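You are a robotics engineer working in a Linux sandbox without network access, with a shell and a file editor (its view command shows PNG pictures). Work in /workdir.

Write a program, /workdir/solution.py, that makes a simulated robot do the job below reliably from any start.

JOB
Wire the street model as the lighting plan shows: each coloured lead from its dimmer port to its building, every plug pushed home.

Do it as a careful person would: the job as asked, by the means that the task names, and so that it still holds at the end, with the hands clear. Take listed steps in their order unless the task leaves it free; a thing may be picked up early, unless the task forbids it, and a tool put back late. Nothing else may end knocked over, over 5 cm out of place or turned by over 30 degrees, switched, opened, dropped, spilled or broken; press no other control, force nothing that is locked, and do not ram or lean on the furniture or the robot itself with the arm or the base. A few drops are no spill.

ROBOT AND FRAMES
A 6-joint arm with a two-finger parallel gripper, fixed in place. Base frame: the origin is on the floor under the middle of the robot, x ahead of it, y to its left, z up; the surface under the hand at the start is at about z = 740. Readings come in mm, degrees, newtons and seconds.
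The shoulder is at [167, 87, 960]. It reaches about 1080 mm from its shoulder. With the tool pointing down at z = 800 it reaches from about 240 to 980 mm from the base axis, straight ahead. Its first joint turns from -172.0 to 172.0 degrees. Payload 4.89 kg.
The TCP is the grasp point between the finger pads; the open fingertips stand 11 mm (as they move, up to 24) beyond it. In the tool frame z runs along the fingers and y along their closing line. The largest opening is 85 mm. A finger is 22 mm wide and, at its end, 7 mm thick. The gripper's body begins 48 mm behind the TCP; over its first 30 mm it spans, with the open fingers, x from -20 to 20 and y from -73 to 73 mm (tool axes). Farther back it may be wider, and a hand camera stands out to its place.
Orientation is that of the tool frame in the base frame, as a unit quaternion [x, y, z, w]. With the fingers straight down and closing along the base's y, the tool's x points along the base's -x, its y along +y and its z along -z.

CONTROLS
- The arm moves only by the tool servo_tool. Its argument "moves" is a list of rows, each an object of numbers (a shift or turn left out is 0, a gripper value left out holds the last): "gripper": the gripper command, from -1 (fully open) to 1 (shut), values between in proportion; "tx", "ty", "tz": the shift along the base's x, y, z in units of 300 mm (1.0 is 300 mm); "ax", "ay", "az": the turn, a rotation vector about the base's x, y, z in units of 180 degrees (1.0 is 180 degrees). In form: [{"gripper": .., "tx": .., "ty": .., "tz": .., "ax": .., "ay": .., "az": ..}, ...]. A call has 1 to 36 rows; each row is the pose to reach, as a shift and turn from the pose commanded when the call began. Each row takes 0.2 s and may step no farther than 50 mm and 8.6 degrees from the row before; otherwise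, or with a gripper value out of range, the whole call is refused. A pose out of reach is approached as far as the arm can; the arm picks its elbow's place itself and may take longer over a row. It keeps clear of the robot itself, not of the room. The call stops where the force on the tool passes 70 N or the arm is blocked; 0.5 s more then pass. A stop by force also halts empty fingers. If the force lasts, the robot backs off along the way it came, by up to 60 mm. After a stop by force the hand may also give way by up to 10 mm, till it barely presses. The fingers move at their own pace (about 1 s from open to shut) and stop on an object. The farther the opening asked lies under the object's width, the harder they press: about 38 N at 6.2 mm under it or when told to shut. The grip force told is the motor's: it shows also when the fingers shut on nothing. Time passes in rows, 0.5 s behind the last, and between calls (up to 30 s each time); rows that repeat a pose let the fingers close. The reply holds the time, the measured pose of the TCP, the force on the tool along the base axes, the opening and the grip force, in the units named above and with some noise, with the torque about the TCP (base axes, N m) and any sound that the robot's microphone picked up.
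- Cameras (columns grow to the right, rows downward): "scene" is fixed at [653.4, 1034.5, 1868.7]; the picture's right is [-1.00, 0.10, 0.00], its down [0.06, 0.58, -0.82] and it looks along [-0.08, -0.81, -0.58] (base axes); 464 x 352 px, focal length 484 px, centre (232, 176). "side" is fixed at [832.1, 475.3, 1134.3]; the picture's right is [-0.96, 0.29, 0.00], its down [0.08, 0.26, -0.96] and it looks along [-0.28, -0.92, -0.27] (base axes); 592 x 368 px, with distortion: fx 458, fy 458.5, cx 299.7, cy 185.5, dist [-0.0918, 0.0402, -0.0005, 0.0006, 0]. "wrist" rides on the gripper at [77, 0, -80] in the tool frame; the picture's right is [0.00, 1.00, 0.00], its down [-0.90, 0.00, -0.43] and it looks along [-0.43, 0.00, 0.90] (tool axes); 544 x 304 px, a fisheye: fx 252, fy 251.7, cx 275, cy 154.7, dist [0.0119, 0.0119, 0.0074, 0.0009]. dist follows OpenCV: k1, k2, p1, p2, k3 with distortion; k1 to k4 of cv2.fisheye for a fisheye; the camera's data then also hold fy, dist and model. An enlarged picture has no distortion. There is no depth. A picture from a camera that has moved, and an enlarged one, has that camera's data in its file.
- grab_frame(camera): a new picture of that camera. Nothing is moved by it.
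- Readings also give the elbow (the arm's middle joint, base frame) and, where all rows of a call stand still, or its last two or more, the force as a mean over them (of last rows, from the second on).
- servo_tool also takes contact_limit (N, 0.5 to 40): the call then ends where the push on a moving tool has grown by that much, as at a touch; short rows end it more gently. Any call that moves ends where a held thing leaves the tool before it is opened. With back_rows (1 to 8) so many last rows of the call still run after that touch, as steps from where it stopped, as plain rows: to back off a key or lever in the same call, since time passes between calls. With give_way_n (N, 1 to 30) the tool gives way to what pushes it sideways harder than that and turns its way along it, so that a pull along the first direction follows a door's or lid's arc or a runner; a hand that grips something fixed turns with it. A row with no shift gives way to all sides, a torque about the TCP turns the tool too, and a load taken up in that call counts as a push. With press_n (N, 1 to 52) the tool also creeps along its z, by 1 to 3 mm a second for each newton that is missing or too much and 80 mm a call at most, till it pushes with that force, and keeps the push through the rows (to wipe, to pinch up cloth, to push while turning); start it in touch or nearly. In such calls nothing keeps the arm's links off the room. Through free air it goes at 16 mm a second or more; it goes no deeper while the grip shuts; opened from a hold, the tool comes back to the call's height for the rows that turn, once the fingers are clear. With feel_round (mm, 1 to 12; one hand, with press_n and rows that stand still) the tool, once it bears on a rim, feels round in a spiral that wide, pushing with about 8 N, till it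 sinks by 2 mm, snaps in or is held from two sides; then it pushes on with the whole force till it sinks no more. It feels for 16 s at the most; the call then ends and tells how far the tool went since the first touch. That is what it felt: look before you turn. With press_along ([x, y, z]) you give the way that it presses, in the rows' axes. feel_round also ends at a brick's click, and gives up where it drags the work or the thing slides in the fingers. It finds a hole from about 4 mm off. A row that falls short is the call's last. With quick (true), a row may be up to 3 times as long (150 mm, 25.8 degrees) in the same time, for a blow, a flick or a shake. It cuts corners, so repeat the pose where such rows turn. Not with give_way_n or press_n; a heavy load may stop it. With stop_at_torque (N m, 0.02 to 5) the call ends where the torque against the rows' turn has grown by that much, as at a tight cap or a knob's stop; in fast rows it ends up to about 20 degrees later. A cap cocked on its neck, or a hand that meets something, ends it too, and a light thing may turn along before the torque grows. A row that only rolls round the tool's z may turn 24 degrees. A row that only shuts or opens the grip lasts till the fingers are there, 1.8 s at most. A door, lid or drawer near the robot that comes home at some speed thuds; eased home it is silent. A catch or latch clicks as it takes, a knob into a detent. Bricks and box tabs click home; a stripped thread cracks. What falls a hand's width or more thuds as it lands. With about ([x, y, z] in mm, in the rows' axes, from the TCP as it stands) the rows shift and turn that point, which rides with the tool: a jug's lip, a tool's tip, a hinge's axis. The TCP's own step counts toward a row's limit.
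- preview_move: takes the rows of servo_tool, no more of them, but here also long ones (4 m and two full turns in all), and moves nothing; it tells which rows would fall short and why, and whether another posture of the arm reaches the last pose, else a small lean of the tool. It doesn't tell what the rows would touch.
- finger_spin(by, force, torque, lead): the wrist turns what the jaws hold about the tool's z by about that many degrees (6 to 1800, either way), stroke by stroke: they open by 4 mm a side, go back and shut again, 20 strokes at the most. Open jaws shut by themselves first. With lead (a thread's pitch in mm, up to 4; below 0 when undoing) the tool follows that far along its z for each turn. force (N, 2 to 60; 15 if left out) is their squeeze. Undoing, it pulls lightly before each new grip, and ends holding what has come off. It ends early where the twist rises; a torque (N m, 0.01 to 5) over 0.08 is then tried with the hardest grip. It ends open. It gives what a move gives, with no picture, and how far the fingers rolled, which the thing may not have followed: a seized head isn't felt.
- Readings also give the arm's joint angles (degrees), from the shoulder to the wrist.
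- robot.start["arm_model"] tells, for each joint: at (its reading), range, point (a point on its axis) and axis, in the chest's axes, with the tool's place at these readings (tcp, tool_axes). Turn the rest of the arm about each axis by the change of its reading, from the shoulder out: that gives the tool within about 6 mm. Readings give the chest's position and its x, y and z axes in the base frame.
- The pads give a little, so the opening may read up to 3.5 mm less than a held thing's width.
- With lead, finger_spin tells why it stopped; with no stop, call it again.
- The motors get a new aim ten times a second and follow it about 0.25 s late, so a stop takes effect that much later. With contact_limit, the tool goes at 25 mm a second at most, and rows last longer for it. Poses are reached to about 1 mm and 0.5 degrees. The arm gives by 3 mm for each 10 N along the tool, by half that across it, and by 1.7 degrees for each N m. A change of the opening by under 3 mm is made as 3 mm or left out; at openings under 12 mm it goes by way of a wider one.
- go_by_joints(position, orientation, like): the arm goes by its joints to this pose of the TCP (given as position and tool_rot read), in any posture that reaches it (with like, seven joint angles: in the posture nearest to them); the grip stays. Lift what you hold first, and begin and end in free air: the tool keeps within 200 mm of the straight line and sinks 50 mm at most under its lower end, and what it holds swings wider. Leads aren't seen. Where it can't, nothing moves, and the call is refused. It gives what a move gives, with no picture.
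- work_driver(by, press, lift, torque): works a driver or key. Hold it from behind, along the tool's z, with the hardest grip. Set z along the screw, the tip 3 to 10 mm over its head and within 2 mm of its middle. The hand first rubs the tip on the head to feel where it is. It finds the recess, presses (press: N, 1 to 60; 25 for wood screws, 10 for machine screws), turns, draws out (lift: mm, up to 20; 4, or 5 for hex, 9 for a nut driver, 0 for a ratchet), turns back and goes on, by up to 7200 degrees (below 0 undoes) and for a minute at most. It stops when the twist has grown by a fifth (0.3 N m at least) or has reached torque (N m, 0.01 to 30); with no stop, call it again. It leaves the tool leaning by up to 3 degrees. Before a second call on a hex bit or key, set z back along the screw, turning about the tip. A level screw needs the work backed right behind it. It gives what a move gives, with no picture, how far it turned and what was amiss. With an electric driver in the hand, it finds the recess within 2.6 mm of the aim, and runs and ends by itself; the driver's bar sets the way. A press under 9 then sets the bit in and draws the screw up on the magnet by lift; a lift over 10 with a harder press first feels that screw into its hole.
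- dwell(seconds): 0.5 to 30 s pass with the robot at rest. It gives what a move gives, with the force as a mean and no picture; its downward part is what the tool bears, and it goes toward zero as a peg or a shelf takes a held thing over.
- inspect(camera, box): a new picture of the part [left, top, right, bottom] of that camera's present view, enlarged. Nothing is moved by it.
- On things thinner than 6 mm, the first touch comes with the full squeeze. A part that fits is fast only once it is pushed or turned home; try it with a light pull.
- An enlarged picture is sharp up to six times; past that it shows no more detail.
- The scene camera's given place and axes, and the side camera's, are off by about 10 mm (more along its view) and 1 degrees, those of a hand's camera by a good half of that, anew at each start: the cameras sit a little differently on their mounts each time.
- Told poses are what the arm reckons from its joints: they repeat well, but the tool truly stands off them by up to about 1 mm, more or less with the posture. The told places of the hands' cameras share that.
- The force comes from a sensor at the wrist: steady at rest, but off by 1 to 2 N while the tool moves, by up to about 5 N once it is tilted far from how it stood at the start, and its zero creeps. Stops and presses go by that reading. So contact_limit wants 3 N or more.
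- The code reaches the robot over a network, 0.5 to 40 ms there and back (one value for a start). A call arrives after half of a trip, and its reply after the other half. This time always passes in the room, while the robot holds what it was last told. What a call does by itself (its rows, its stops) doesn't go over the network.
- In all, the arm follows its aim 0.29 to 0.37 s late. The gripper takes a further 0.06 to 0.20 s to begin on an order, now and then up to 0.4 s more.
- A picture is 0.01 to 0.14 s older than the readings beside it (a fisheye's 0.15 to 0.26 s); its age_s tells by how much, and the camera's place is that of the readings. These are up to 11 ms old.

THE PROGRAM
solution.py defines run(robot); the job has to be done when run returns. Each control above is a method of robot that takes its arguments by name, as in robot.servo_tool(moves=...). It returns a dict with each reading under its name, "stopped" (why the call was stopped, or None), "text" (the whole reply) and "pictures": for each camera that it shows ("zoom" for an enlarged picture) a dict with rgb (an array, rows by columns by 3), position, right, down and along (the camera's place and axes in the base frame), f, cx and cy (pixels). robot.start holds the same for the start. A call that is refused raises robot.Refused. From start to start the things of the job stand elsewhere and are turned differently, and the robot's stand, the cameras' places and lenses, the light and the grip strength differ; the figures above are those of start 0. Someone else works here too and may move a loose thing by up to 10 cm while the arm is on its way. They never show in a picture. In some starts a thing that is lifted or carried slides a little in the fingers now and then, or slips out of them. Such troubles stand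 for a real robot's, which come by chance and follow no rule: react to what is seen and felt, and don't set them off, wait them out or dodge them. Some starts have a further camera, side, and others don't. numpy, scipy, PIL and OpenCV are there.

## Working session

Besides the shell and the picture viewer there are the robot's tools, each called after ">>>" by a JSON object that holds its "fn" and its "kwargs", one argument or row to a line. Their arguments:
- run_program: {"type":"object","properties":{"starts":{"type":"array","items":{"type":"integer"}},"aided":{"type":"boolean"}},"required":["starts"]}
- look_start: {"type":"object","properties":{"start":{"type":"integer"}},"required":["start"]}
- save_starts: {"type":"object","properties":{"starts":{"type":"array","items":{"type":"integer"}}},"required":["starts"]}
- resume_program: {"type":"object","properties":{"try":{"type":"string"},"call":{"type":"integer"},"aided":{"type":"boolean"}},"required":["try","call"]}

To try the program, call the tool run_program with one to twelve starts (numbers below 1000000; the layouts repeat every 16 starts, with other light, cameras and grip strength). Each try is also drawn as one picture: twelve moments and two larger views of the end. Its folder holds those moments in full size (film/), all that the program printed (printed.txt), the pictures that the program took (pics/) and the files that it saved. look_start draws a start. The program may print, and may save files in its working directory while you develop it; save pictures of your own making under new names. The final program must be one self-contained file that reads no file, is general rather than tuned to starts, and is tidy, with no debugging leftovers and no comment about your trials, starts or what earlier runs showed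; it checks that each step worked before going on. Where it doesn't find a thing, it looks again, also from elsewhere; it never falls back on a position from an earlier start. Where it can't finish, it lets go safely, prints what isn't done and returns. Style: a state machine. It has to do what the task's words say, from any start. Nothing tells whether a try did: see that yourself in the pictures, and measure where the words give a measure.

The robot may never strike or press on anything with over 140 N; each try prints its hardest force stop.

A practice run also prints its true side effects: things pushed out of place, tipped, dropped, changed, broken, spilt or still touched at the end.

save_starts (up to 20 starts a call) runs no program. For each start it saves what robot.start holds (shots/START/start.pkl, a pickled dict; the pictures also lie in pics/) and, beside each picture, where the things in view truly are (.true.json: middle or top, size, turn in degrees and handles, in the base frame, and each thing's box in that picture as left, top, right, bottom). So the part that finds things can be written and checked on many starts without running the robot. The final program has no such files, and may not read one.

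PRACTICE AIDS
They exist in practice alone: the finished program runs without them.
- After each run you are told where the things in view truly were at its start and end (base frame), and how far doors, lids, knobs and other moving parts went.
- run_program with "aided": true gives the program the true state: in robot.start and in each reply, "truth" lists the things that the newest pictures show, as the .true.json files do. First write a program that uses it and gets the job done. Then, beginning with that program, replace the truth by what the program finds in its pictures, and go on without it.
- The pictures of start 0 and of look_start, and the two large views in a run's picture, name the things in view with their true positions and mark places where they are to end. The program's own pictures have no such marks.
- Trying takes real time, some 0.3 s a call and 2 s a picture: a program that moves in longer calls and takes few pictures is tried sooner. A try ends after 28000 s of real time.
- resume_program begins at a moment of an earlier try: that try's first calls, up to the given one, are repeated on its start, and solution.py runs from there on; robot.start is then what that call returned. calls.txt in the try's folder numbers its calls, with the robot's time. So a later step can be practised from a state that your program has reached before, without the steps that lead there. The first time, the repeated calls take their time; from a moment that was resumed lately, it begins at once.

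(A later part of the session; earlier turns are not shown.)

```bash
cd /workdir && ls dev && wc -l dev/p*.py && cat dev/brief.sh && dev/brief.sh 022 150 | head -200
```

```text
brief.sh
build.sh
cam.py
lib.py
mont.py
old_p7_cordhoist.txt
old_p7_hoist.txt
p0_head.py
p1_model.py
p2_colour.py
p3_plan.py
p4_leads.py
p5_arm.py
p6_room.py
p7_job.py
t_collect.py
t_debug.py
t_hoist.py
t_tow.py
t_x.py
x_choose.py
x_fit.py
x_fit2.py
x_hand.py
x_lay.py
x_maps.py
x_ortho.py
x_plan.py
x_show.py
x_survey.py
x_take.py
x_white.py
xlib.py
  163 dev/p0_head.py
   88 dev/p1_model.py
   40 dev/p2_colour.py
   97 dev/p3_plan.py
  201 dev/p4_leads.py
  219 dev/p5_arm.py
  175 dev/p6_room.py
  507 dev/p7_job.py
 1490 total
#!/bin/sh
# usage: brief.sh run-prefix : the notable lines of each log
for d in /workdir/runs/$1*; do echo "== $(basename $d)"; python3 - $d/log.txt ${2:-200} <<'P'
import sys,re
line=''; seen=set()
for l in open(sys.argv[1]):
    l=l.rstrip().split('; the commanded pose')[0]
    m=re.match(r'(drag|unplug|put_back|lay_aside|press_home|reseat|nudge) #(\d+) t=\d+ (\w+)',l)
    if m:
        if l not in seen: line+=f' {m[1]}#{m[2]}:{m[3]}'
        seen.add(l); continue
    m=re.match(r'  gaps \{([3-7]): ([^,]*)\} (.*)',l)
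    if m:
        far=[p for p in eval(m[3]) if abs(p[0][2]-38)>3]
        line+=f' [{m[1]}:{" ".join("%d,%d,%d"%tuple(p[0]) for p in far)}]'; continue
    if re.search(r'^PRINT|press_n|Error|heard: (?!snap|pop)|left the',l) and (line or l not in seen):
        if line: print(line); line=''
        print('   ',l.strip()[:int(sys.argv[2])]); seen.add(l)
print(line)
P
done
== 022_start0
 drag#30:blue drag#49:green [3:-107,-234,7] drag#127:green [6:-45,331,7] drag#202:blue [4:-46,348,7] drag#276:yellow drag#290:yellow [5:-66,-288,7] [7:-106,-374,7]
== 022_start10
 drag#30:red drag#49:blue [4:-55,324,6] drag#128:green [6:-113,268,6] drag#201:yellow [5:-52,-292,6] [3:-82,-258,6] drag#323:white [7:-102,-385,6]
== 022_start11
 drag#30:blue [4:-51,353,6] drag#109:green [6:-136,278,6] drag#180:yellow [5:-72,-287,6] drag#247:red [3:-94,-264,6] [7:-109,-374,6]
== 022_start12
 drag#30:blue [4:-70,355,7] [6:-117,258,7] drag#155:yellow [5:-43,-294,7] drag#224:red [3:-28,-286,7] drag#293:white [7:-31,-341,7]
== 022_start13
 drag#30:red [3:11,-232,7] unplug#73:red lay_aside#79:red drag#98:red [3:-119,-312,7] [6:-128,265,7] drag#233:blue [4:-73,340,7] drag#306:yellow [5:-17,-314,7]
    PRINT no way to take the white lead
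    PRINT not done: 2 of the white lead's plugs aren't in

== 022_start3
 drag#30:red [3:-61,-267,7] drag#107:white [7:-80,-378,7] drag#183:yellow [5:-58,-299,7] drag#258:blue [4:-50,398,7]
    #308 {} [ -71.5 -127.    95.6] F [ 0.1  1.2 -0.4] gap 13.6 ['heard: thud']
    PRINT pick: the green plug can't be taken where it was seen
    PRINT not done: 2 of the green lead's plugs aren't in

== 022_start4
 drag#30:green [6:-76,275,7] drag#107:blue [4:-127,337,7] drag#178:yellow [5:-38,-279,7] drag#246:red [3:3,-284,7]
    #295 {} [   1.3 -282.8   15.1] F [ 0.1 -0.5 -0.5] gap 13.6 ['stopped in row 3: the held thing left the tool
    PRINT pick: the arm was stopped: stopped in row 3: the held thing left the tool
 put_back#295:red drag#344:white [7:-97,124,8]
== 022_start9
 drag#30:blue [4:-42,301,7] unplug#74:blue lay_aside#80:blue drag#98:green [6:-121,267,7] drag#170:yellow drag#184:blue
    #209 {} [-73.2  -0.3  94.7] F [-0.1 -0.6 -0.7] gap 14.0 ['heard: thud, thud']
 [5:-59,-296,7] [3:-97,-259,7] drag#301:white [7:-77,-380,7]
    #358 {'press_n': 40.0, 'feel_round': 5.0} [-16.6 126.9  33.5] F [-3.2 -1.1  2.1] gap 13.7 ['the tool went since the first touch: [4.4, -4.2, 1.1]', 'h
    PRINT no way to take the blue lead
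    PRINT not done: 2 of the blue lead's plugs aren't in
```

```bash
cd /workdir && cat dev/p0_head.py dev/p7_job.py
```

```text
"""Wires the street model as its lighting plan shows.

The program is a state machine (class Job). Everything is measured with the wrist camera:
the model's sockets, which also calibrate the camera, the plan, and the leads.

Lengths are in mm, angles in degrees. Most work is done in the model's frame: the origin is
on the table under the dimmer's middle port, x points into the sockets, y to the left, z up.
"""
import copy
import itertools
import math
from collections import Counter
from dataclasses import dataclass
from functools import cached_property

import cv2
import numpy as np
from scipy import ndimage
from scipy.optimize import least_squares, linear_sum_assignment
from scipy.spatial.transform import Rotation

# The street model.
TABLE_Z = 740.0
TABLE = np.array([(-170.0, -650.0), (530.0, 650.0)])
SOCKET_Y = np.array([243.0, 185.0, 127.0, 72.0, 36.0, 0.0, -36.0, -72.0, -127.0, -185.0])
SOCKET_Z = 37.7
PORTS = (3, 4, 5, 6, 7)
BUILDINGS = (0, 1, 2, 8, 9)
DIMMER_TOP = 68.0
MODEL_BOXES = (((0, 98, 0), (130, 272, 67)), ((0, -90, 0), (90, 90, 69)),
               ((0, -215, 0), (130, -98, 67)), ((60, 102, 60), (126, 272, 135)),
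               ((60, -155, 60), (126, -100, 120)), ((60, -210, 60), (126, -160, 150)))

# The leads. A plug's place is the middle of its body; its axis points to the pin.
COLOURS = ("red", "blue", "yellow", "green", "white")
PLUG_R = 7.0
BODY = 15.0
PIN = 24.5
BOOT = 25.0
BOOT_R = 3.8
CORD_R = 2.0

UP = np.array([0.0, 0.0, 1.0])


def unit(v):
    return v / (np.linalg.norm(v, axis=-1, keepdims=True) + 1e-12)


def heading(yaw):
    return np.array([math.cos(math.radians(yaw)), math.sin(math.radians(yaw)), 0.0])


def yaw_of(v):
    return math.degrees(math.atan2(v[1], v[0]))


def wrap(angle):
    return (angle + 180.0) % 360.0 - 180.0


def turn(axis, angle):
    return Rotation.from_euler(axis, angle, degrees=True).as_matrix()


def tool_axes(yaw, pitch):
    """Fingers down and leaning forward by pitch, the camera behind them, facing along yaw."""
    return turn("z", yaw) @ turn("y", -pitch) @ np.diag([-1.0, 1.0, -1.0])


def disc(radius):
    n = 2 * int(round(radius)) + 1
    return cv2.getStructuringElement(cv2.MORPH_ELLIPSE, (n, n))


class Frame:
    """An upright frame, given in the robot's base frame."""

    def __init__(self, origin, yaw):
        self.origin = np.array(origin, float)
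        self.yaw = float(yaw)
        self.axes = turn("z", yaw)

    def to_base(self, points):
        return np.asarray(points, float) @ self.axes.T + self.origin

    def from_base(self, points):
        return (np.asarray(points, float) - self.origin) @ self.axes


class Solid:
    """An upright box between two corners, which are given in a frame of its own."""

    def __init__(self, low, high, frame=Frame((0, 0, 0), 0)):
        self.low, self.high, self.frame = np.array(low, float), np.array(high, float), frame

    def corners(self, margin=0.0):
        return self.frame.to_base(list(itertools.product(*zip(self.low - margin, self.high + margin))))

    def distance(self, points):
        local = self.frame.from_base(points)
        return np.linalg.norm(np.maximum(np.maximum(self.low - local, local - self.high), 0), axis=-1)


class View:
    """A picture with its camera."""

    def __init__(self, data):
        self.rgb = np.ascontiguousarray(data["rgb"])
        self.place = np.array(data["position"], float)
        self.axes = Rotation.from_matrix([data["right"], data["down"], data["along"]]).as_matrix()
        self.focal = np.array([data["f"], data.get("fy", data["f"])], float)
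        self.centre = np.array([data["cx"], data["cy"]], float)
        self.fisheye = np.array(data["dist"], float) if data.get("model") == "fisheye" else None
        self.size = np.array(self.rgb.shape[1::-1])

    def corrected(self, mount):
        """The same picture from a camera that sits off its told place by mount (shift, turn)."""
        view = copy.copy(self)
        view.place = self.place + mount[:3] @ self.axes
        view.axes = Rotation.from_rotvec(mount[3:], degrees=True).as_matrix().T @ self.axes
        return view

    def seen_in(self, frame):
        view = copy.copy(self)
        view.place = frame.from_base(self.place)
        view.axes = self.axes @ frame.axes
        return view

    def project(self, points):
        q = (np.asarray(points, float) - self.place) @ self.axes.T
        if self.fisheye is None:
            flat = q[..., :2] / np.maximum(q[..., 2:], 1e-3)
        else:
            radius = np.hypot(q[..., 0], q[..., 1]) + 1e-9
            angle = np.arctan2(radius, q[..., 2])
            bent = angle * np.polyval([*self.fisheye[::-1], 1.0], angle ** 2)
            flat = q[..., :2] * (bent / radius)[..., None]
        return self.centre + self.focal * flat

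    def ray(self, pixels):
        """Directions through pixels of an enlarged (undistorted) picture."""
        flat = (np.asarray(pixels, float) - self.centre) / self.focal
        return unit(np.concatenate([flat, np.ones_like(flat[..., :1])], -1) @ self.axes)

    def shows(self, points, margin=2):
        pixels = self.project(points)
        return np.all((pixels > margin) & (pixels < self.size - margin), axis=-1)

    def sample(self, points, image=None):
        return sample(self.rgb if image is None else image, self.project(points))


def sample(image, pixels):
    pixels = np.clip(pixels - 0.5, -1e4, 1e4).astype(np.float32)
    return cv2.remap(image, pixels[..., 0], pixels[..., 1], cv2.INTER_LINEAR,
                     borderMode=cv2.BORDER_REPLICATE)


def plane(corner, across, down, columns, rows):
    """The points of a grid: picture columns step by across, rows by down."""
    return (np.asarray(corner, float) + np.arange(columns)[None, :, None] * np.asarray(across)
            + np.arange(rows)[:, None, None] * np.asarray(down))


# ---------------------------------------------------------------- the job

# Places on the table to search, as (x, y, half of the side): on the left (1), right (-1) and in front.
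ZONES = {1: (50.0, 430.0, 270.0), -1: (50.0, -400.0, 270.0), 0: (-60.0, 20.0, 270.0)}
# Where to measure the sockets from, as (y, yaw, tilt).
SOCKET_SIGHTS = ((0, 0, 50), (0, 35, 50), (185, 0, 50), (185, -30, 30), (0, 0, 25), (0, -35, 50),
                 (-155, 0, 50), (-155, 30, 30))
FORWARD = heading(0.0)
# A held plug is carried at this height, and on this track in front of the model.
CARRY_HEIGHT = 95.0
TRACK_X = -70.0
# A lead's loose plug has to be this far forward, or it would catch on the model's corner.
CLEAR_X = -15.0
# From up to FARTHEST_X, a lead is towed there by its held plug, which has to go TAIL_LAG farther.
FARTHEST_X = 110.0
TAIL_LAG = 85.0
TOW_X = -120.0
# The loose plug comes to rest about this far to the side of the port that takes the other.
OPEN_LAG = 300.0
DRAG_HEIGHT = 25.0
# The way that lays a hanging lead down straight, as (distance along the table, height).
LAYING_ARC = ((0, 470), (0, 425), (70, 385), (170, 300), (260, 170), (310, 25))
MOST_SETBACKS = 12


def wall_y(side):
    """Where the model ends on its left (1) or right (-1)."""
    return MODEL_BOXES[0][1][1] if side > 0 else MODEL_BOXES[2][0][1]


@dataclass(frozen=True)
class Lead:
    """A loose lead as a survey shows it."""
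    colour: str
    survey: Survey

    @property
    def middle(self):
        return map_places(self.survey.masks[self.colour]).mean(0)

    @property
    def side(self):
        return 1 if self.middle[1] > 0 else -1

    @cached_property
    def plugs(self):
        """The plugs that are in sight, the one nearer to the model first."""
        return sorted(self.survey.plugs(self.colour), key=lambda plug: self.side * plug.centre[1])

    @property
    def ends(self):
        """Where the plugs lie, or else the rearmost place at which the lead is seen."""
        places = map_places(self.survey.masks[self.colour])
        return np.array([plug.centre for plug in self.plugs] or [places[np.argmax(places[:, 0])]])


def trail(start, goal, ends):
    """The poses of a straight drag, where the lead's ends then lie, and how slack it got on the way.

    The hand turns as the lead does.
    """
    way, slack, first = [], 0.0, ends - start.point
    lengths = np.linalg.norm(first, axis=1)
    for point in np.linspace(start.point, goal, 12):
        distances = np.linalg.norm(ends - point, axis=1)
        slack = max(slack, np.mean(lengths - distances))
        ends = point + (ends - point) * np.minimum(1.0, lengths / distances)[:, None]
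        turned = np.mean([wrap(yaw_of(end - point) - yaw_of(was)) for end, was in zip(ends, first)])
        way.append(Pose(point, start.yaw + np.clip(turned, -50.0, 50.0), 0.0))
    return way, ends, slack


class Job:
    """The state machine: each state is a method that returns the next one, or None at the end."""

    def __init__(self, robot):
        self.arm = Arm(robot)
        self.room = Room(self.arm)
        self.names = {}
        self.wiring = {}
        self.setbacks = Counter()
        self.drags = Counter()
        self.sides = {}
        self.surveys = []
        self.colour = None
        self.socket = None
        self.plug = None
        self.other_plug = None
        self.lead = None
        self.pinch = None
        self.hold = None

    def run(self):
        state = self.find_model
        while state:
            try:
                state = state()
            except (Trouble, self.arm.robot.Refused) as trouble:
                print(f"{state.__name__}: {trouble}")
                self.setbacks[self.colour] += 1
                state = self.after_trouble(state)

    def empty_sockets(self, colour):
        return [socket for socket in self.wiring[colour] if socket not in self.room.filled]

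    def filled_socket(self):
        return next(socket for socket in self.wiring[self.colour] if socket in self.room.filled)

    def wanted(self):
        """The leads to go on with: one that is plugged in at one end only, or else all the rest."""
        left = [c for c in self.wiring if self.empty_sockets(c) and self.setbacks[c] < MOST_SETBACKS]
        return [c for c in left if len(self.empty_sockets(c)) == 1] or left

    # ---- learning the scene

    def find_model(self):
        arm = self.arm
        arm.frame, arm.mount = Frame((0.0, 0.0, TABLE_Z), 0.0), np.zeros(6)
        ahead = float(np.clip(yaw_of(arm.pose.point), -50.0, 50.0))
        others = sorted((-60.0, -20.0, 20.0, 60.0), key=lambda azimuth: abs(azimuth - ahead))
        for azimuth in [ahead, *others][self.setbacks[None]:]:
            arm.move(self.room.over(arm.pose, 320.0),
                     Pose(540.0 * heading(azimuth) + 480.0 * UP, azimuth, 0.0), opening=85.0, rest=2)
            frame, score = find_dimmer(arm.wide_view())
            if score > 0.62:
                arm.frame = frame
                return self.measure_model
        return self.finish

    def measure_model(self):
        """Finds the sockets from several sides, which also tells how the camera sits."""
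        arm, sightings, views = self.arm, [], []
        for y, yaw, tilt in SOCKET_SIGHTS:
            pose = sight_pose(np.array([0.0, y, SOCKET_Z]), 220.0, yaw, tilt)
            arm.move(*([] if views else [pose.at_height(400.0)]), pose, rest=3)
            views.append(arm.told_view((125, 4, 425, 304)))
            view = arm.placed(views[-1])
            holes = [find_hole(view, place, 15.0 if len(views) < 3 else 7.0) for place in socket_places()]
            sightings += [(views[-1], k, view.project(hole)) for k, hole in enumerate(holes) if hole is not None]
            if len(sightings) < 2 * len(views):
                raise Trouble("the sockets aren't where the dimmer seemed to be")
            arm.frame, arm.mount, misfit = fit_model(sightings, arm.frame)
        if misfit > 1.5 or len({k for _, k, _ in sightings}) < len(SOCKET_Y):
            raise Trouble("the sockets don't fit the model")
        square_on = {y: view for (y, yaw, tilt), view in zip(SOCKET_SIGHTS, views) if (yaw, tilt) == (0, 50)}
        for socket in BUILDINGS:
            nearest = min(square_on, key=lambda y: abs(y - SOCKET_Y[socket]))
            self.names[socket] = name_on_model(arm.placed(square_on[nearest]), socket)
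        return self.read_plan

    def read_plan(self):
        for y, half_width, yaw in ((0, 370, 0), (120, 300, 0), (-120, 300, 0), (0, 420, 20), (0, 420, -20)):
            self.room.go(sight_pose(np.array([310.0, y, 160.0]), 520.0, yaw, 56.0), rest=2)
            found = read_plan(self.arm.picture_of(
                [(290, y + side, z) for side in (-half_width, half_width) for z in (0, 280)]), self.names)
            if found:
                card, self.wiring = found
                self.room.card = Solid(*CARD_BOX, card)
                return self.choose
        raise Trouble("the plan can't be read")

    # ---- looking at the leads

    def look_at_zone(self, zone, yaw):
        x, y, half = zone
        target = np.array([x, y, 0.0])
        poses = (sight_pose(target, max(2 * half, 420.0), yaw, tilt) for tilt in range(15, 60, 5))
        pose = next((p for p in poses if self.arm.reaches(p) and self.room.clearance(p) > 15.0), None)
        if pose is None:
            return None
        self.room.go(pose, lowest=120.0, opening=OPENING, rest=2)
        square = np.array([(a, b, 0.0) for a in (-1, 1) for b in (-1, 1)])
        tiles = target + (square[:, None] + 1.1 * square) * half / 2 if half > 200 else [target + square * half]
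        return Survey([self.arm.picture_of(tile) for tile in tiles], self.room.screens)

    def look_closely(self, point, pose):
        self.room.go(pose, opening=OPENING, rest=3)
        view = self.arm.picture_of([point + 65.0 * heading(a) for a in range(0, 360, 45)])
        return view, Survey([view], self.room.screens)

    def choose(self):
        """Looks for the next plug to take, or else for a cord by which to move one."""
        wanted = self.wanted()
        if not wanted:
            return self.verify
        if len(self.empty_sockets(wanted[0])) == 1:
            self.colour = wanted[0]
            return self.find_other_end
        known = [side for side in (1, -1) if any(self.sides.get(c, side) == side for c in wanted)]
        for yaw, sides in ((0.0, known), (0.0, ZONES), (30.0, ZONES), (-30.0, ZONES)):
            nearest_first = sorted(sides, key=lambda side: abs(ZONES[side][1] - self.arm.pose.point[1]))
            self.surveys = list(filter(None, (self.look_at_zone(ZONES[side], yaw) for side in nearest_first)))
            state = self.plan_step(wanted)
            if state:
                return state
        print(f"no way to take the {' or '.join(wanted)} lead")
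        self.setbacks.update({colour: MOST_SETBACKS for colour in wanted})
        return self.choose

    def takeable(self, survey, colour, plug):
        pose = self.room.plug_grasp(survey, colour, plug, 7.0)
        return bool(pose and self.room.sight_pair(plug.centre, pose.yaw))
< truncated lines 368-375 >
...has more room for the present lead's loose plug."""
        return sorted((1, -1), key=lambda side: -self.room_to_rest(self.colour, side, self.room.filled))

    def hindrance(self, lead, leads):
        """How much it would disturb or crowd the other leads to take this one first."""
        others = [other for other in leads if other is not lead]
        crossed = sum(0 < other.middle[1] / lead.middle[1] < 1 for other in others)
        room = min((self.room_to_rest(other.colour, other.side, self.wiring[lead.colour]) for other in others),
                   default=OPEN_LAG)
        return 6.0 * lead.survey.covered(lead.colour) + crossed + np.interp(room, (20, 45, 75), (4, 0.7, 0))

    def plan_step(self, wanted):
        """Settles which lead comes next, and returns the state that begins on it, or None."""
        leads = [Lead(c, max(self.surveys, key=lambda survey: survey.masks[c].sum())) for c in wanted]
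        leads = [lead for lead in leads if lead.survey.masks[lead.colour].sum() > 1000]
        self.sides.update({lead.colour: lead.side for lead in leads})
        for lead in sorted(leads, key=lambda lead: self.hindrance(lead, leads)):
            colour, plugs = lead.colour, lead.plugs
            self.colour, self.socket = colour, self.wiring[colour][0]
            free = [plug for plug in plugs if self.takeable(lead.survey, colour, plug)]
            inner_free = len(plugs) == 2 and free and free[0] is plugs[0]
            ready = inner_free and all(p.centre[0] < FARTHEST_X and p.axis[0] > 0.3 for p in plugs)
            if not ready and self.drags[colour] < (1 if inner_free else 2 if free else 4):
                self.pinch = self.choose_pinch(lead)
                if self.pinch:
                    self.lead = lead
                    return self.drag
            if free:
                self.plug = free[self.setbacks[colour] // 4 % len(free)]
                self.other_plug = next((plug for plug in plugs if plug is not self.plug), self.plug)
                return self.pick
        return None

    def find_other_end(self):
        """Looks for the loose plug of a lead that is plugged in at its other end."""
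        colour = self.colour
        self.socket, = self.empty_sockets(colour)
        expected = (-40.0, SOCKET_Y[self.filled_socket()] + self.sides[colour] * OPEN_LAG, 190.0)
        for zone in (expected, ZONES[0], ZONES[self.sides[colour]]):
            survey = self.look_at_zone(zone, 0.0)
            for self.plug in survey.plugs(colour) if survey else []:
                ready = self.takeable(survey, colour, self.plug) and self.setbacks[colour] % 3 < 2
                return self.pick if ready else self.unplug
        return self.unplug

    # ---- moving a lead by its cord

    def choose_pinch(self, lead):
        """A pose on the cord, as near to its middle as there is room, or None."""
        places, directions = lead.survey.cord(lead.colour)
        distances = np.linalg.norm(places[:, None] - lead.ends, axis=2)
        order = np.argsort(0.4 * distances[:, 0] - 1.4 * distances.min(1))[::3]
        return self.room.cord_grasp(lead.survey, lead.colour, places[order], directions[order], 7.0)

    def drag_way(self, lead, start):
        """The way from a pinch that trails a lead's plugs to a free place off the model's corner."""
        others = grown(lead.survey.leads(but=lead.colour), 22).astype(np.uint8)
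        length = min(np.linalg.norm(lead.ends - start.point, axis=1).max(), 240.0)
        options = []
        for farther, out in itertools.product((0.0, 30.0), np.arange(-60.0, 360.0, 20.0)):
            goal = np.array([min(CLEAR_X - length, start.point[0] - 30.0) - farther,
                             wall_y(lead.side) + lead.side * out, DRAG_HEIGHT])
            way, ends, slack = trail(start.at_height(DRAG_HEIGHT), goal, lead.ends)
            inner = ends[np.argmin(lead.side * ends[:, 1])]
            grasp = plug_pose(Plug(inner * (1, 1, 0) + PLUG_R * UP, unit((inner - goal) * (1, 1, 0))), 5.0)
            cost = (np.linalg.norm(goal - start.point) / 100.0 + slack / 15.0 + farther / 100.0
                    + max(0.0, ends[:, 0].max() - CLEAR_X) / 40.0
                    + max(0.0, 42.0 - self.room.clearance(grasp)) / 12.0
                    + 0.7 * sample(others, map_pixels(ends[None])).sum()
                    + 3.0 * (not self.arm.reaches(grasp, 30.0)))
            options.append((cost, way))
        return next((way for _, way in sorted(options, key=lambda option: option[0])
                     if self.room.passable([start, *way])), None)

    def pinch_cord(self, rough):
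        arm, room, colour = self.arm, self.room, self.colour
        sights = room.close_sights(rough.point, rough.yaw)
        if not sights:
            raise Trouble(f"the {colour} cord can't be seen from nearby")
        _, close = self.look_closely(rough.point, sights[0][1])
        places, directions = close.cord(colour)
        distances = np.linalg.norm(places - rough.point, axis=1)
        order = [k for k in np.argsort(distances)[::2] if distances[k] < 40.0]
        pose = room.cord_grasp(close, colour, places[order], directions[order], 4.0)
        if pose is None:
            raise Trouble(f"the {colour} cord can't be pinched where it was seen")
        room.go(pose.at_height(25.0))
        free_force = arm.force
        if arm.feel(-20.0 * UP, 4.0, 6.0) or not arm.feel(-9.0 * UP, 0.7, 4.0):
            raise Trouble("the fingertips didn't find the table beside the cord")
        arm.ease_off(free_force)
        if not 1.0 < arm.grip(0.0) < 5.0:
            raise Trouble(f"the {colour} cord isn't between the fingers")

    def drag(self):
        """Draws a loose lead forward by its cord, so that its plugs come free."""
        arm = self.arm
        self.drags[self.colour] += 1
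        self.pinch_cord(self.pinch)
        way = self.drag_way(self.lead, arm.pose)
        if way is None:
            raise Trouble(f"there is no room to drag the {self.colour} lead")
        arm.move(*way, way[-1].at_height(8.0), pace=0.4)
        self.let_go()
        return self.choose

    # ---- plugging in

    def pick(self):
        arm, room, colour, rough = self.arm, self.room, self.colour, self.plug
        sights = sorted(room.sight_pair(rough.centre, yaw_of(rough.axis)), key=lambda p: abs(wrap(p.yaw - arm.pose.yaw)))
        views, surveys = zip(*[self.look_closely(rough.centre, pose) for pose in sights])
        plug = sighted_plug(surveys, colour, rough.centre)
        plug = plug and fit_plug(views, [survey.grey for survey in surveys], colour, plug)
        poses = [plug and room.plug_grasp(survey, colour, plug, 4.0) for survey in surveys]
        if not all(poses):
            raise Trouble(f"the {colour} plug can't be taken where it was seen")
        self.take(plug, max(poses, key=lambda pose: pose.point[2]))
        arm.move(room.over(arm.pose, CARRY_HEIGHT), pace=0.5)
        self.check_held()
        return self.tow if len(self.empty_sockets(colour)) == 2 else self.carry

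    def take(self, plug, pose):
        arm = self.arm
        self.room.go(pose.shifted(20.0 * UP), opening=OPENING)
        arm.move_exactly(pose.shifted(20.0 * UP))
        if arm.feel(-20.0 * UP, 3.0, 6.0) and arm.measured.point[2] > pose.point[2] + 1.5:
            raise Trouble(f"the fingers met something over the {self.colour} plug")
        if abs(arm.grip(0.0) - 2 * PLUG_R) > 1.1:
            raise Trouble(f"the fingers didn't close on the {self.colour} plug")
        self.hold = Hold.of(plug, arm.measured)

    def holds_plug(self):
        return self.hold is not None and abs(self.arm.gap - 2 * PLUG_R) < 1.1

    def check_held(self):
        if not self.holds_plug():
            raise Trouble(f"the {self.colour} plug isn't between the fingers")

    def tow(self):
        """Draws the lead tail first, till its other plug is clear of the model's front corner."""
        trailing, side = self.other_plug.centre * (1, 1, 0), self.sides[self.colour]
        if trailing[0] < CLEAR_X + 10.0:
            return self.carry
        stage = np.array([TOW_X + TAIL_LAG, side * max(side * trailing[1], side * wall_y(side) + 115.0), 0.0])
        way = unit(stage - trailing)
        yaw = float(np.clip(yaw_of(-way), -45.0, 45.0))
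        apart = np.clip((self.plug.centre - trailing) @ heading(yaw_of(self.plug.axis) + 90.0), -45.0, 45.0)
        goal = stage + TAIL_LAG * way + apart * heading(yaw + 90.0) + CARRY_HEIGHT * UP
        goal[0] = np.clip(goal[0], TOW_X, TRACK_X)
        self.room.go(self.room.drawn_in(Pose(goal, yaw, self.hold.pitch), side * 90.0), CARRY_HEIGHT, pace=0.5)
        self.check_held()
        return self.carry

    def at_socket(self, distance):
        """The pose that has the held plug's middle at a distance in front of its socket."""
        return self.hold.pose_for(socket_places()[self.socket] - distance * FORWARD)

    def carry(self):
        """Comes to the socket along the track, so that the cord stays off the other plugs."""
        arm, room = self.arm, self.room
        if arm.pose.point[0] > TRACK_X + 10.0:
            room.go(arm.pose.shifted((TRACK_X - arm.pose.point[0]) * FORWARD), CARRY_HEIGHT, pace=0.5)
        room.go(self.at_socket(-TRACK_X).at_height(CARRY_HEIGHT), CARRY_HEIGHT, pace=0.5)
        arm.move(self.at_socket(PIN + 20.0).at_height(55.0), self.at_socket(PIN + 14.0), pace=0.4)
        self.check_held()
        return self.plug_in

    def plug_in(self):
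        arm = self.arm
        arm.move_exactly(self.at_socket(PIN + 5.0))
        free_force = arm.force
        arm.feel((PIN + 5.0 - BODY + 7.0) * FORWARD, 1.5, 24.0)
        home = arm.heard_snap()
        if not home and self.holds_plug():
            arm.follow([arm.pose] * 3, press_n=40.0, feel_round=5.0,
                       press_along=list(map(float, arm.frame.axes @ FORWARD)))
            home = arm.heard_snap()
        arm.ease_off(free_force)
        if not home:
            arm.move(self.at_socket(PIN + 15.0), pace=0.2)
            raise Trouble(f"the {self.colour} plug didn't go home")
        self.room.filled[self.socket] = self.colour
        self.let_go()
        return self.check_plug

    def gaps(self, sockets):
        """How far the plugs in these sockets stand out, seen from above (None for no plug)."""
        y = SOCKET_Y[list(sockets)]
        self.room.go(sight_pose(np.array([-30.0, y.mean(), SOCKET_Z]), 290.0, 0.0, 5.0), rest=3)
        view = self.arm.picture_of([(x, side, SOCKET_Z) for x in (-110, 10) for side in (y.min() - 40, y.max() + 40)])
        grey = table_grey(view, unhidden(view, self.room.screens))
        return {k: plug_gap(view, grey, self.room.filled[k], k) for k in sockets}

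    def check_plug(self):
        return self.mend(self.gaps([self.socket])) or self.choose

    def verify(self):
        for group in (BUILDINGS[:3], PORTS, BUILDINGS[3:]):
            sockets = [k for k in group if k in self.room.filled]
            state = sockets and self.mend(self.gaps(sockets))
            if state:
                return state
        return self.finish

    def mend(self, gaps):
        """The state that deals with the first plug that isn't home, or None."""
        for socket, gap in gaps.items():
            colour = self.room.filled[socket]
            if (gap is None or gap > 3.0) and self.setbacks[colour] < MOST_SETBACKS:
                print(f"the {colour} plug isn't home")
                self.setbacks[colour] += 1
                self.colour, self.socket = self.room.filled.pop(socket), socket
                if gap is None:
                    return self.choose
                self.plug = Plug(socket_places()[socket] - (BODY + gap) * FORWARD, FORWARD)
                return self.press_home
        return None

    def press_home(self):
        self.take(self.plug, plug_pose(self.plug, 5.0))
        return self.plug_in

    def unplug(self):
        """Draws a lead's only plugged end out again, to lay the lead out afresh."""
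        arm, colour = self.arm, self.colour
        self.setbacks[colour] += 1
        self.socket = self.filled_socket()
        plug = Plug(socket_places()[self.socket] - BODY * FORWARD, FORWARD)
        self.take(plug, plug_pose(plug, 5.0))
        del self.room.filled[self.socket]
        arm.move(arm.pose.shifted(-35.0 * FORWARD), pace=0.06)
        self.check_held()
        return self.lay_aside

    def lay_aside(self):
        """Lifts the whole lead by the held plug, and lays it down straight beside the model."""
        arm, room, colour = self.arm, self.room, self.colour
        ways = ([Pose(np.array([x - 0.1 * along, wall_y(side) + side * (out - along), z]), -side * 90.0, 0.0)
                 for along, z in LAYING_ARC] for out in (260, 230, 200, 170)
                for side in self.roomy_sides() for x in (-30, -55, -80))
        way = next((way for way in ways if arm.reaches(way[0]) and room.passable(way)), None)
        if way is None:
            raise Trouble(f"there is no room to lay the {colour} lead aside")
        room.go(way[0], way[0].point[2], pace=0.45, rest=5)
        arm.move(way[1], pace=0.1)
        arm.move(*way[2:], pace=0.35)
        del self.sides[colour], self.drags[colour]
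        return self.set_down

    def put_back(self):
        """Lays a lead's second plug on the table again, to the side of its first."""
        side = self.sides[self.colour] = self.roomy_sides()[0]
        y = SOCKET_Y[self.filled_socket()] + side * OPEN_LAG
        self.room.go(Pose(np.array([-90.0, y, 25.0]), side * 55.0, 5.0), CARRY_HEIGHT, pace=0.5)
        return self.set_down

    def set_down(self):
        self.arm.feel((2.0 - self.arm.pose.point[2]) * UP, 2.0, 4.0)
        self.let_go()
        return self.choose

    def let_go(self):
        self.hold = None
        self.arm.grip(OPENING)
        self.arm.move(self.room.over(self.arm.pose, 110.0), pace=0.6)

    # ---- ending

    def after_trouble(self, failed):
        """The state that lays down whatever is held, ready for another attempt."""
        if not self.wiring:
            return self.find_model if self.setbacks[None] < 4 else self.finish
        if failed == self.withdraw:
            return self.finish
        if not self.hold or self.arm.gap < PLUG_R or failed == self.set_down:
            return self.withdraw
        if failed in (self.lay_aside, self.put_back):
            return self.set_down
        return self.lay_aside if len(self.empty_sockets(self.colour)) == 2 else self.put_back

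    def withdraw(self):
        self.let_go()
        return self.choose

    def finish(self):
        if not self.wiring:
            print("not done: the model or its plan wasn't found, so nothing is wired")
        for colour in self.wiring:
            if self.empty_sockets(colour):
                print(f"not done: {len(self.empty_sockets(colour))} of the {colour} lead's plugs aren't in")
        return None


def run(robot):
    Job(robot).run()
```

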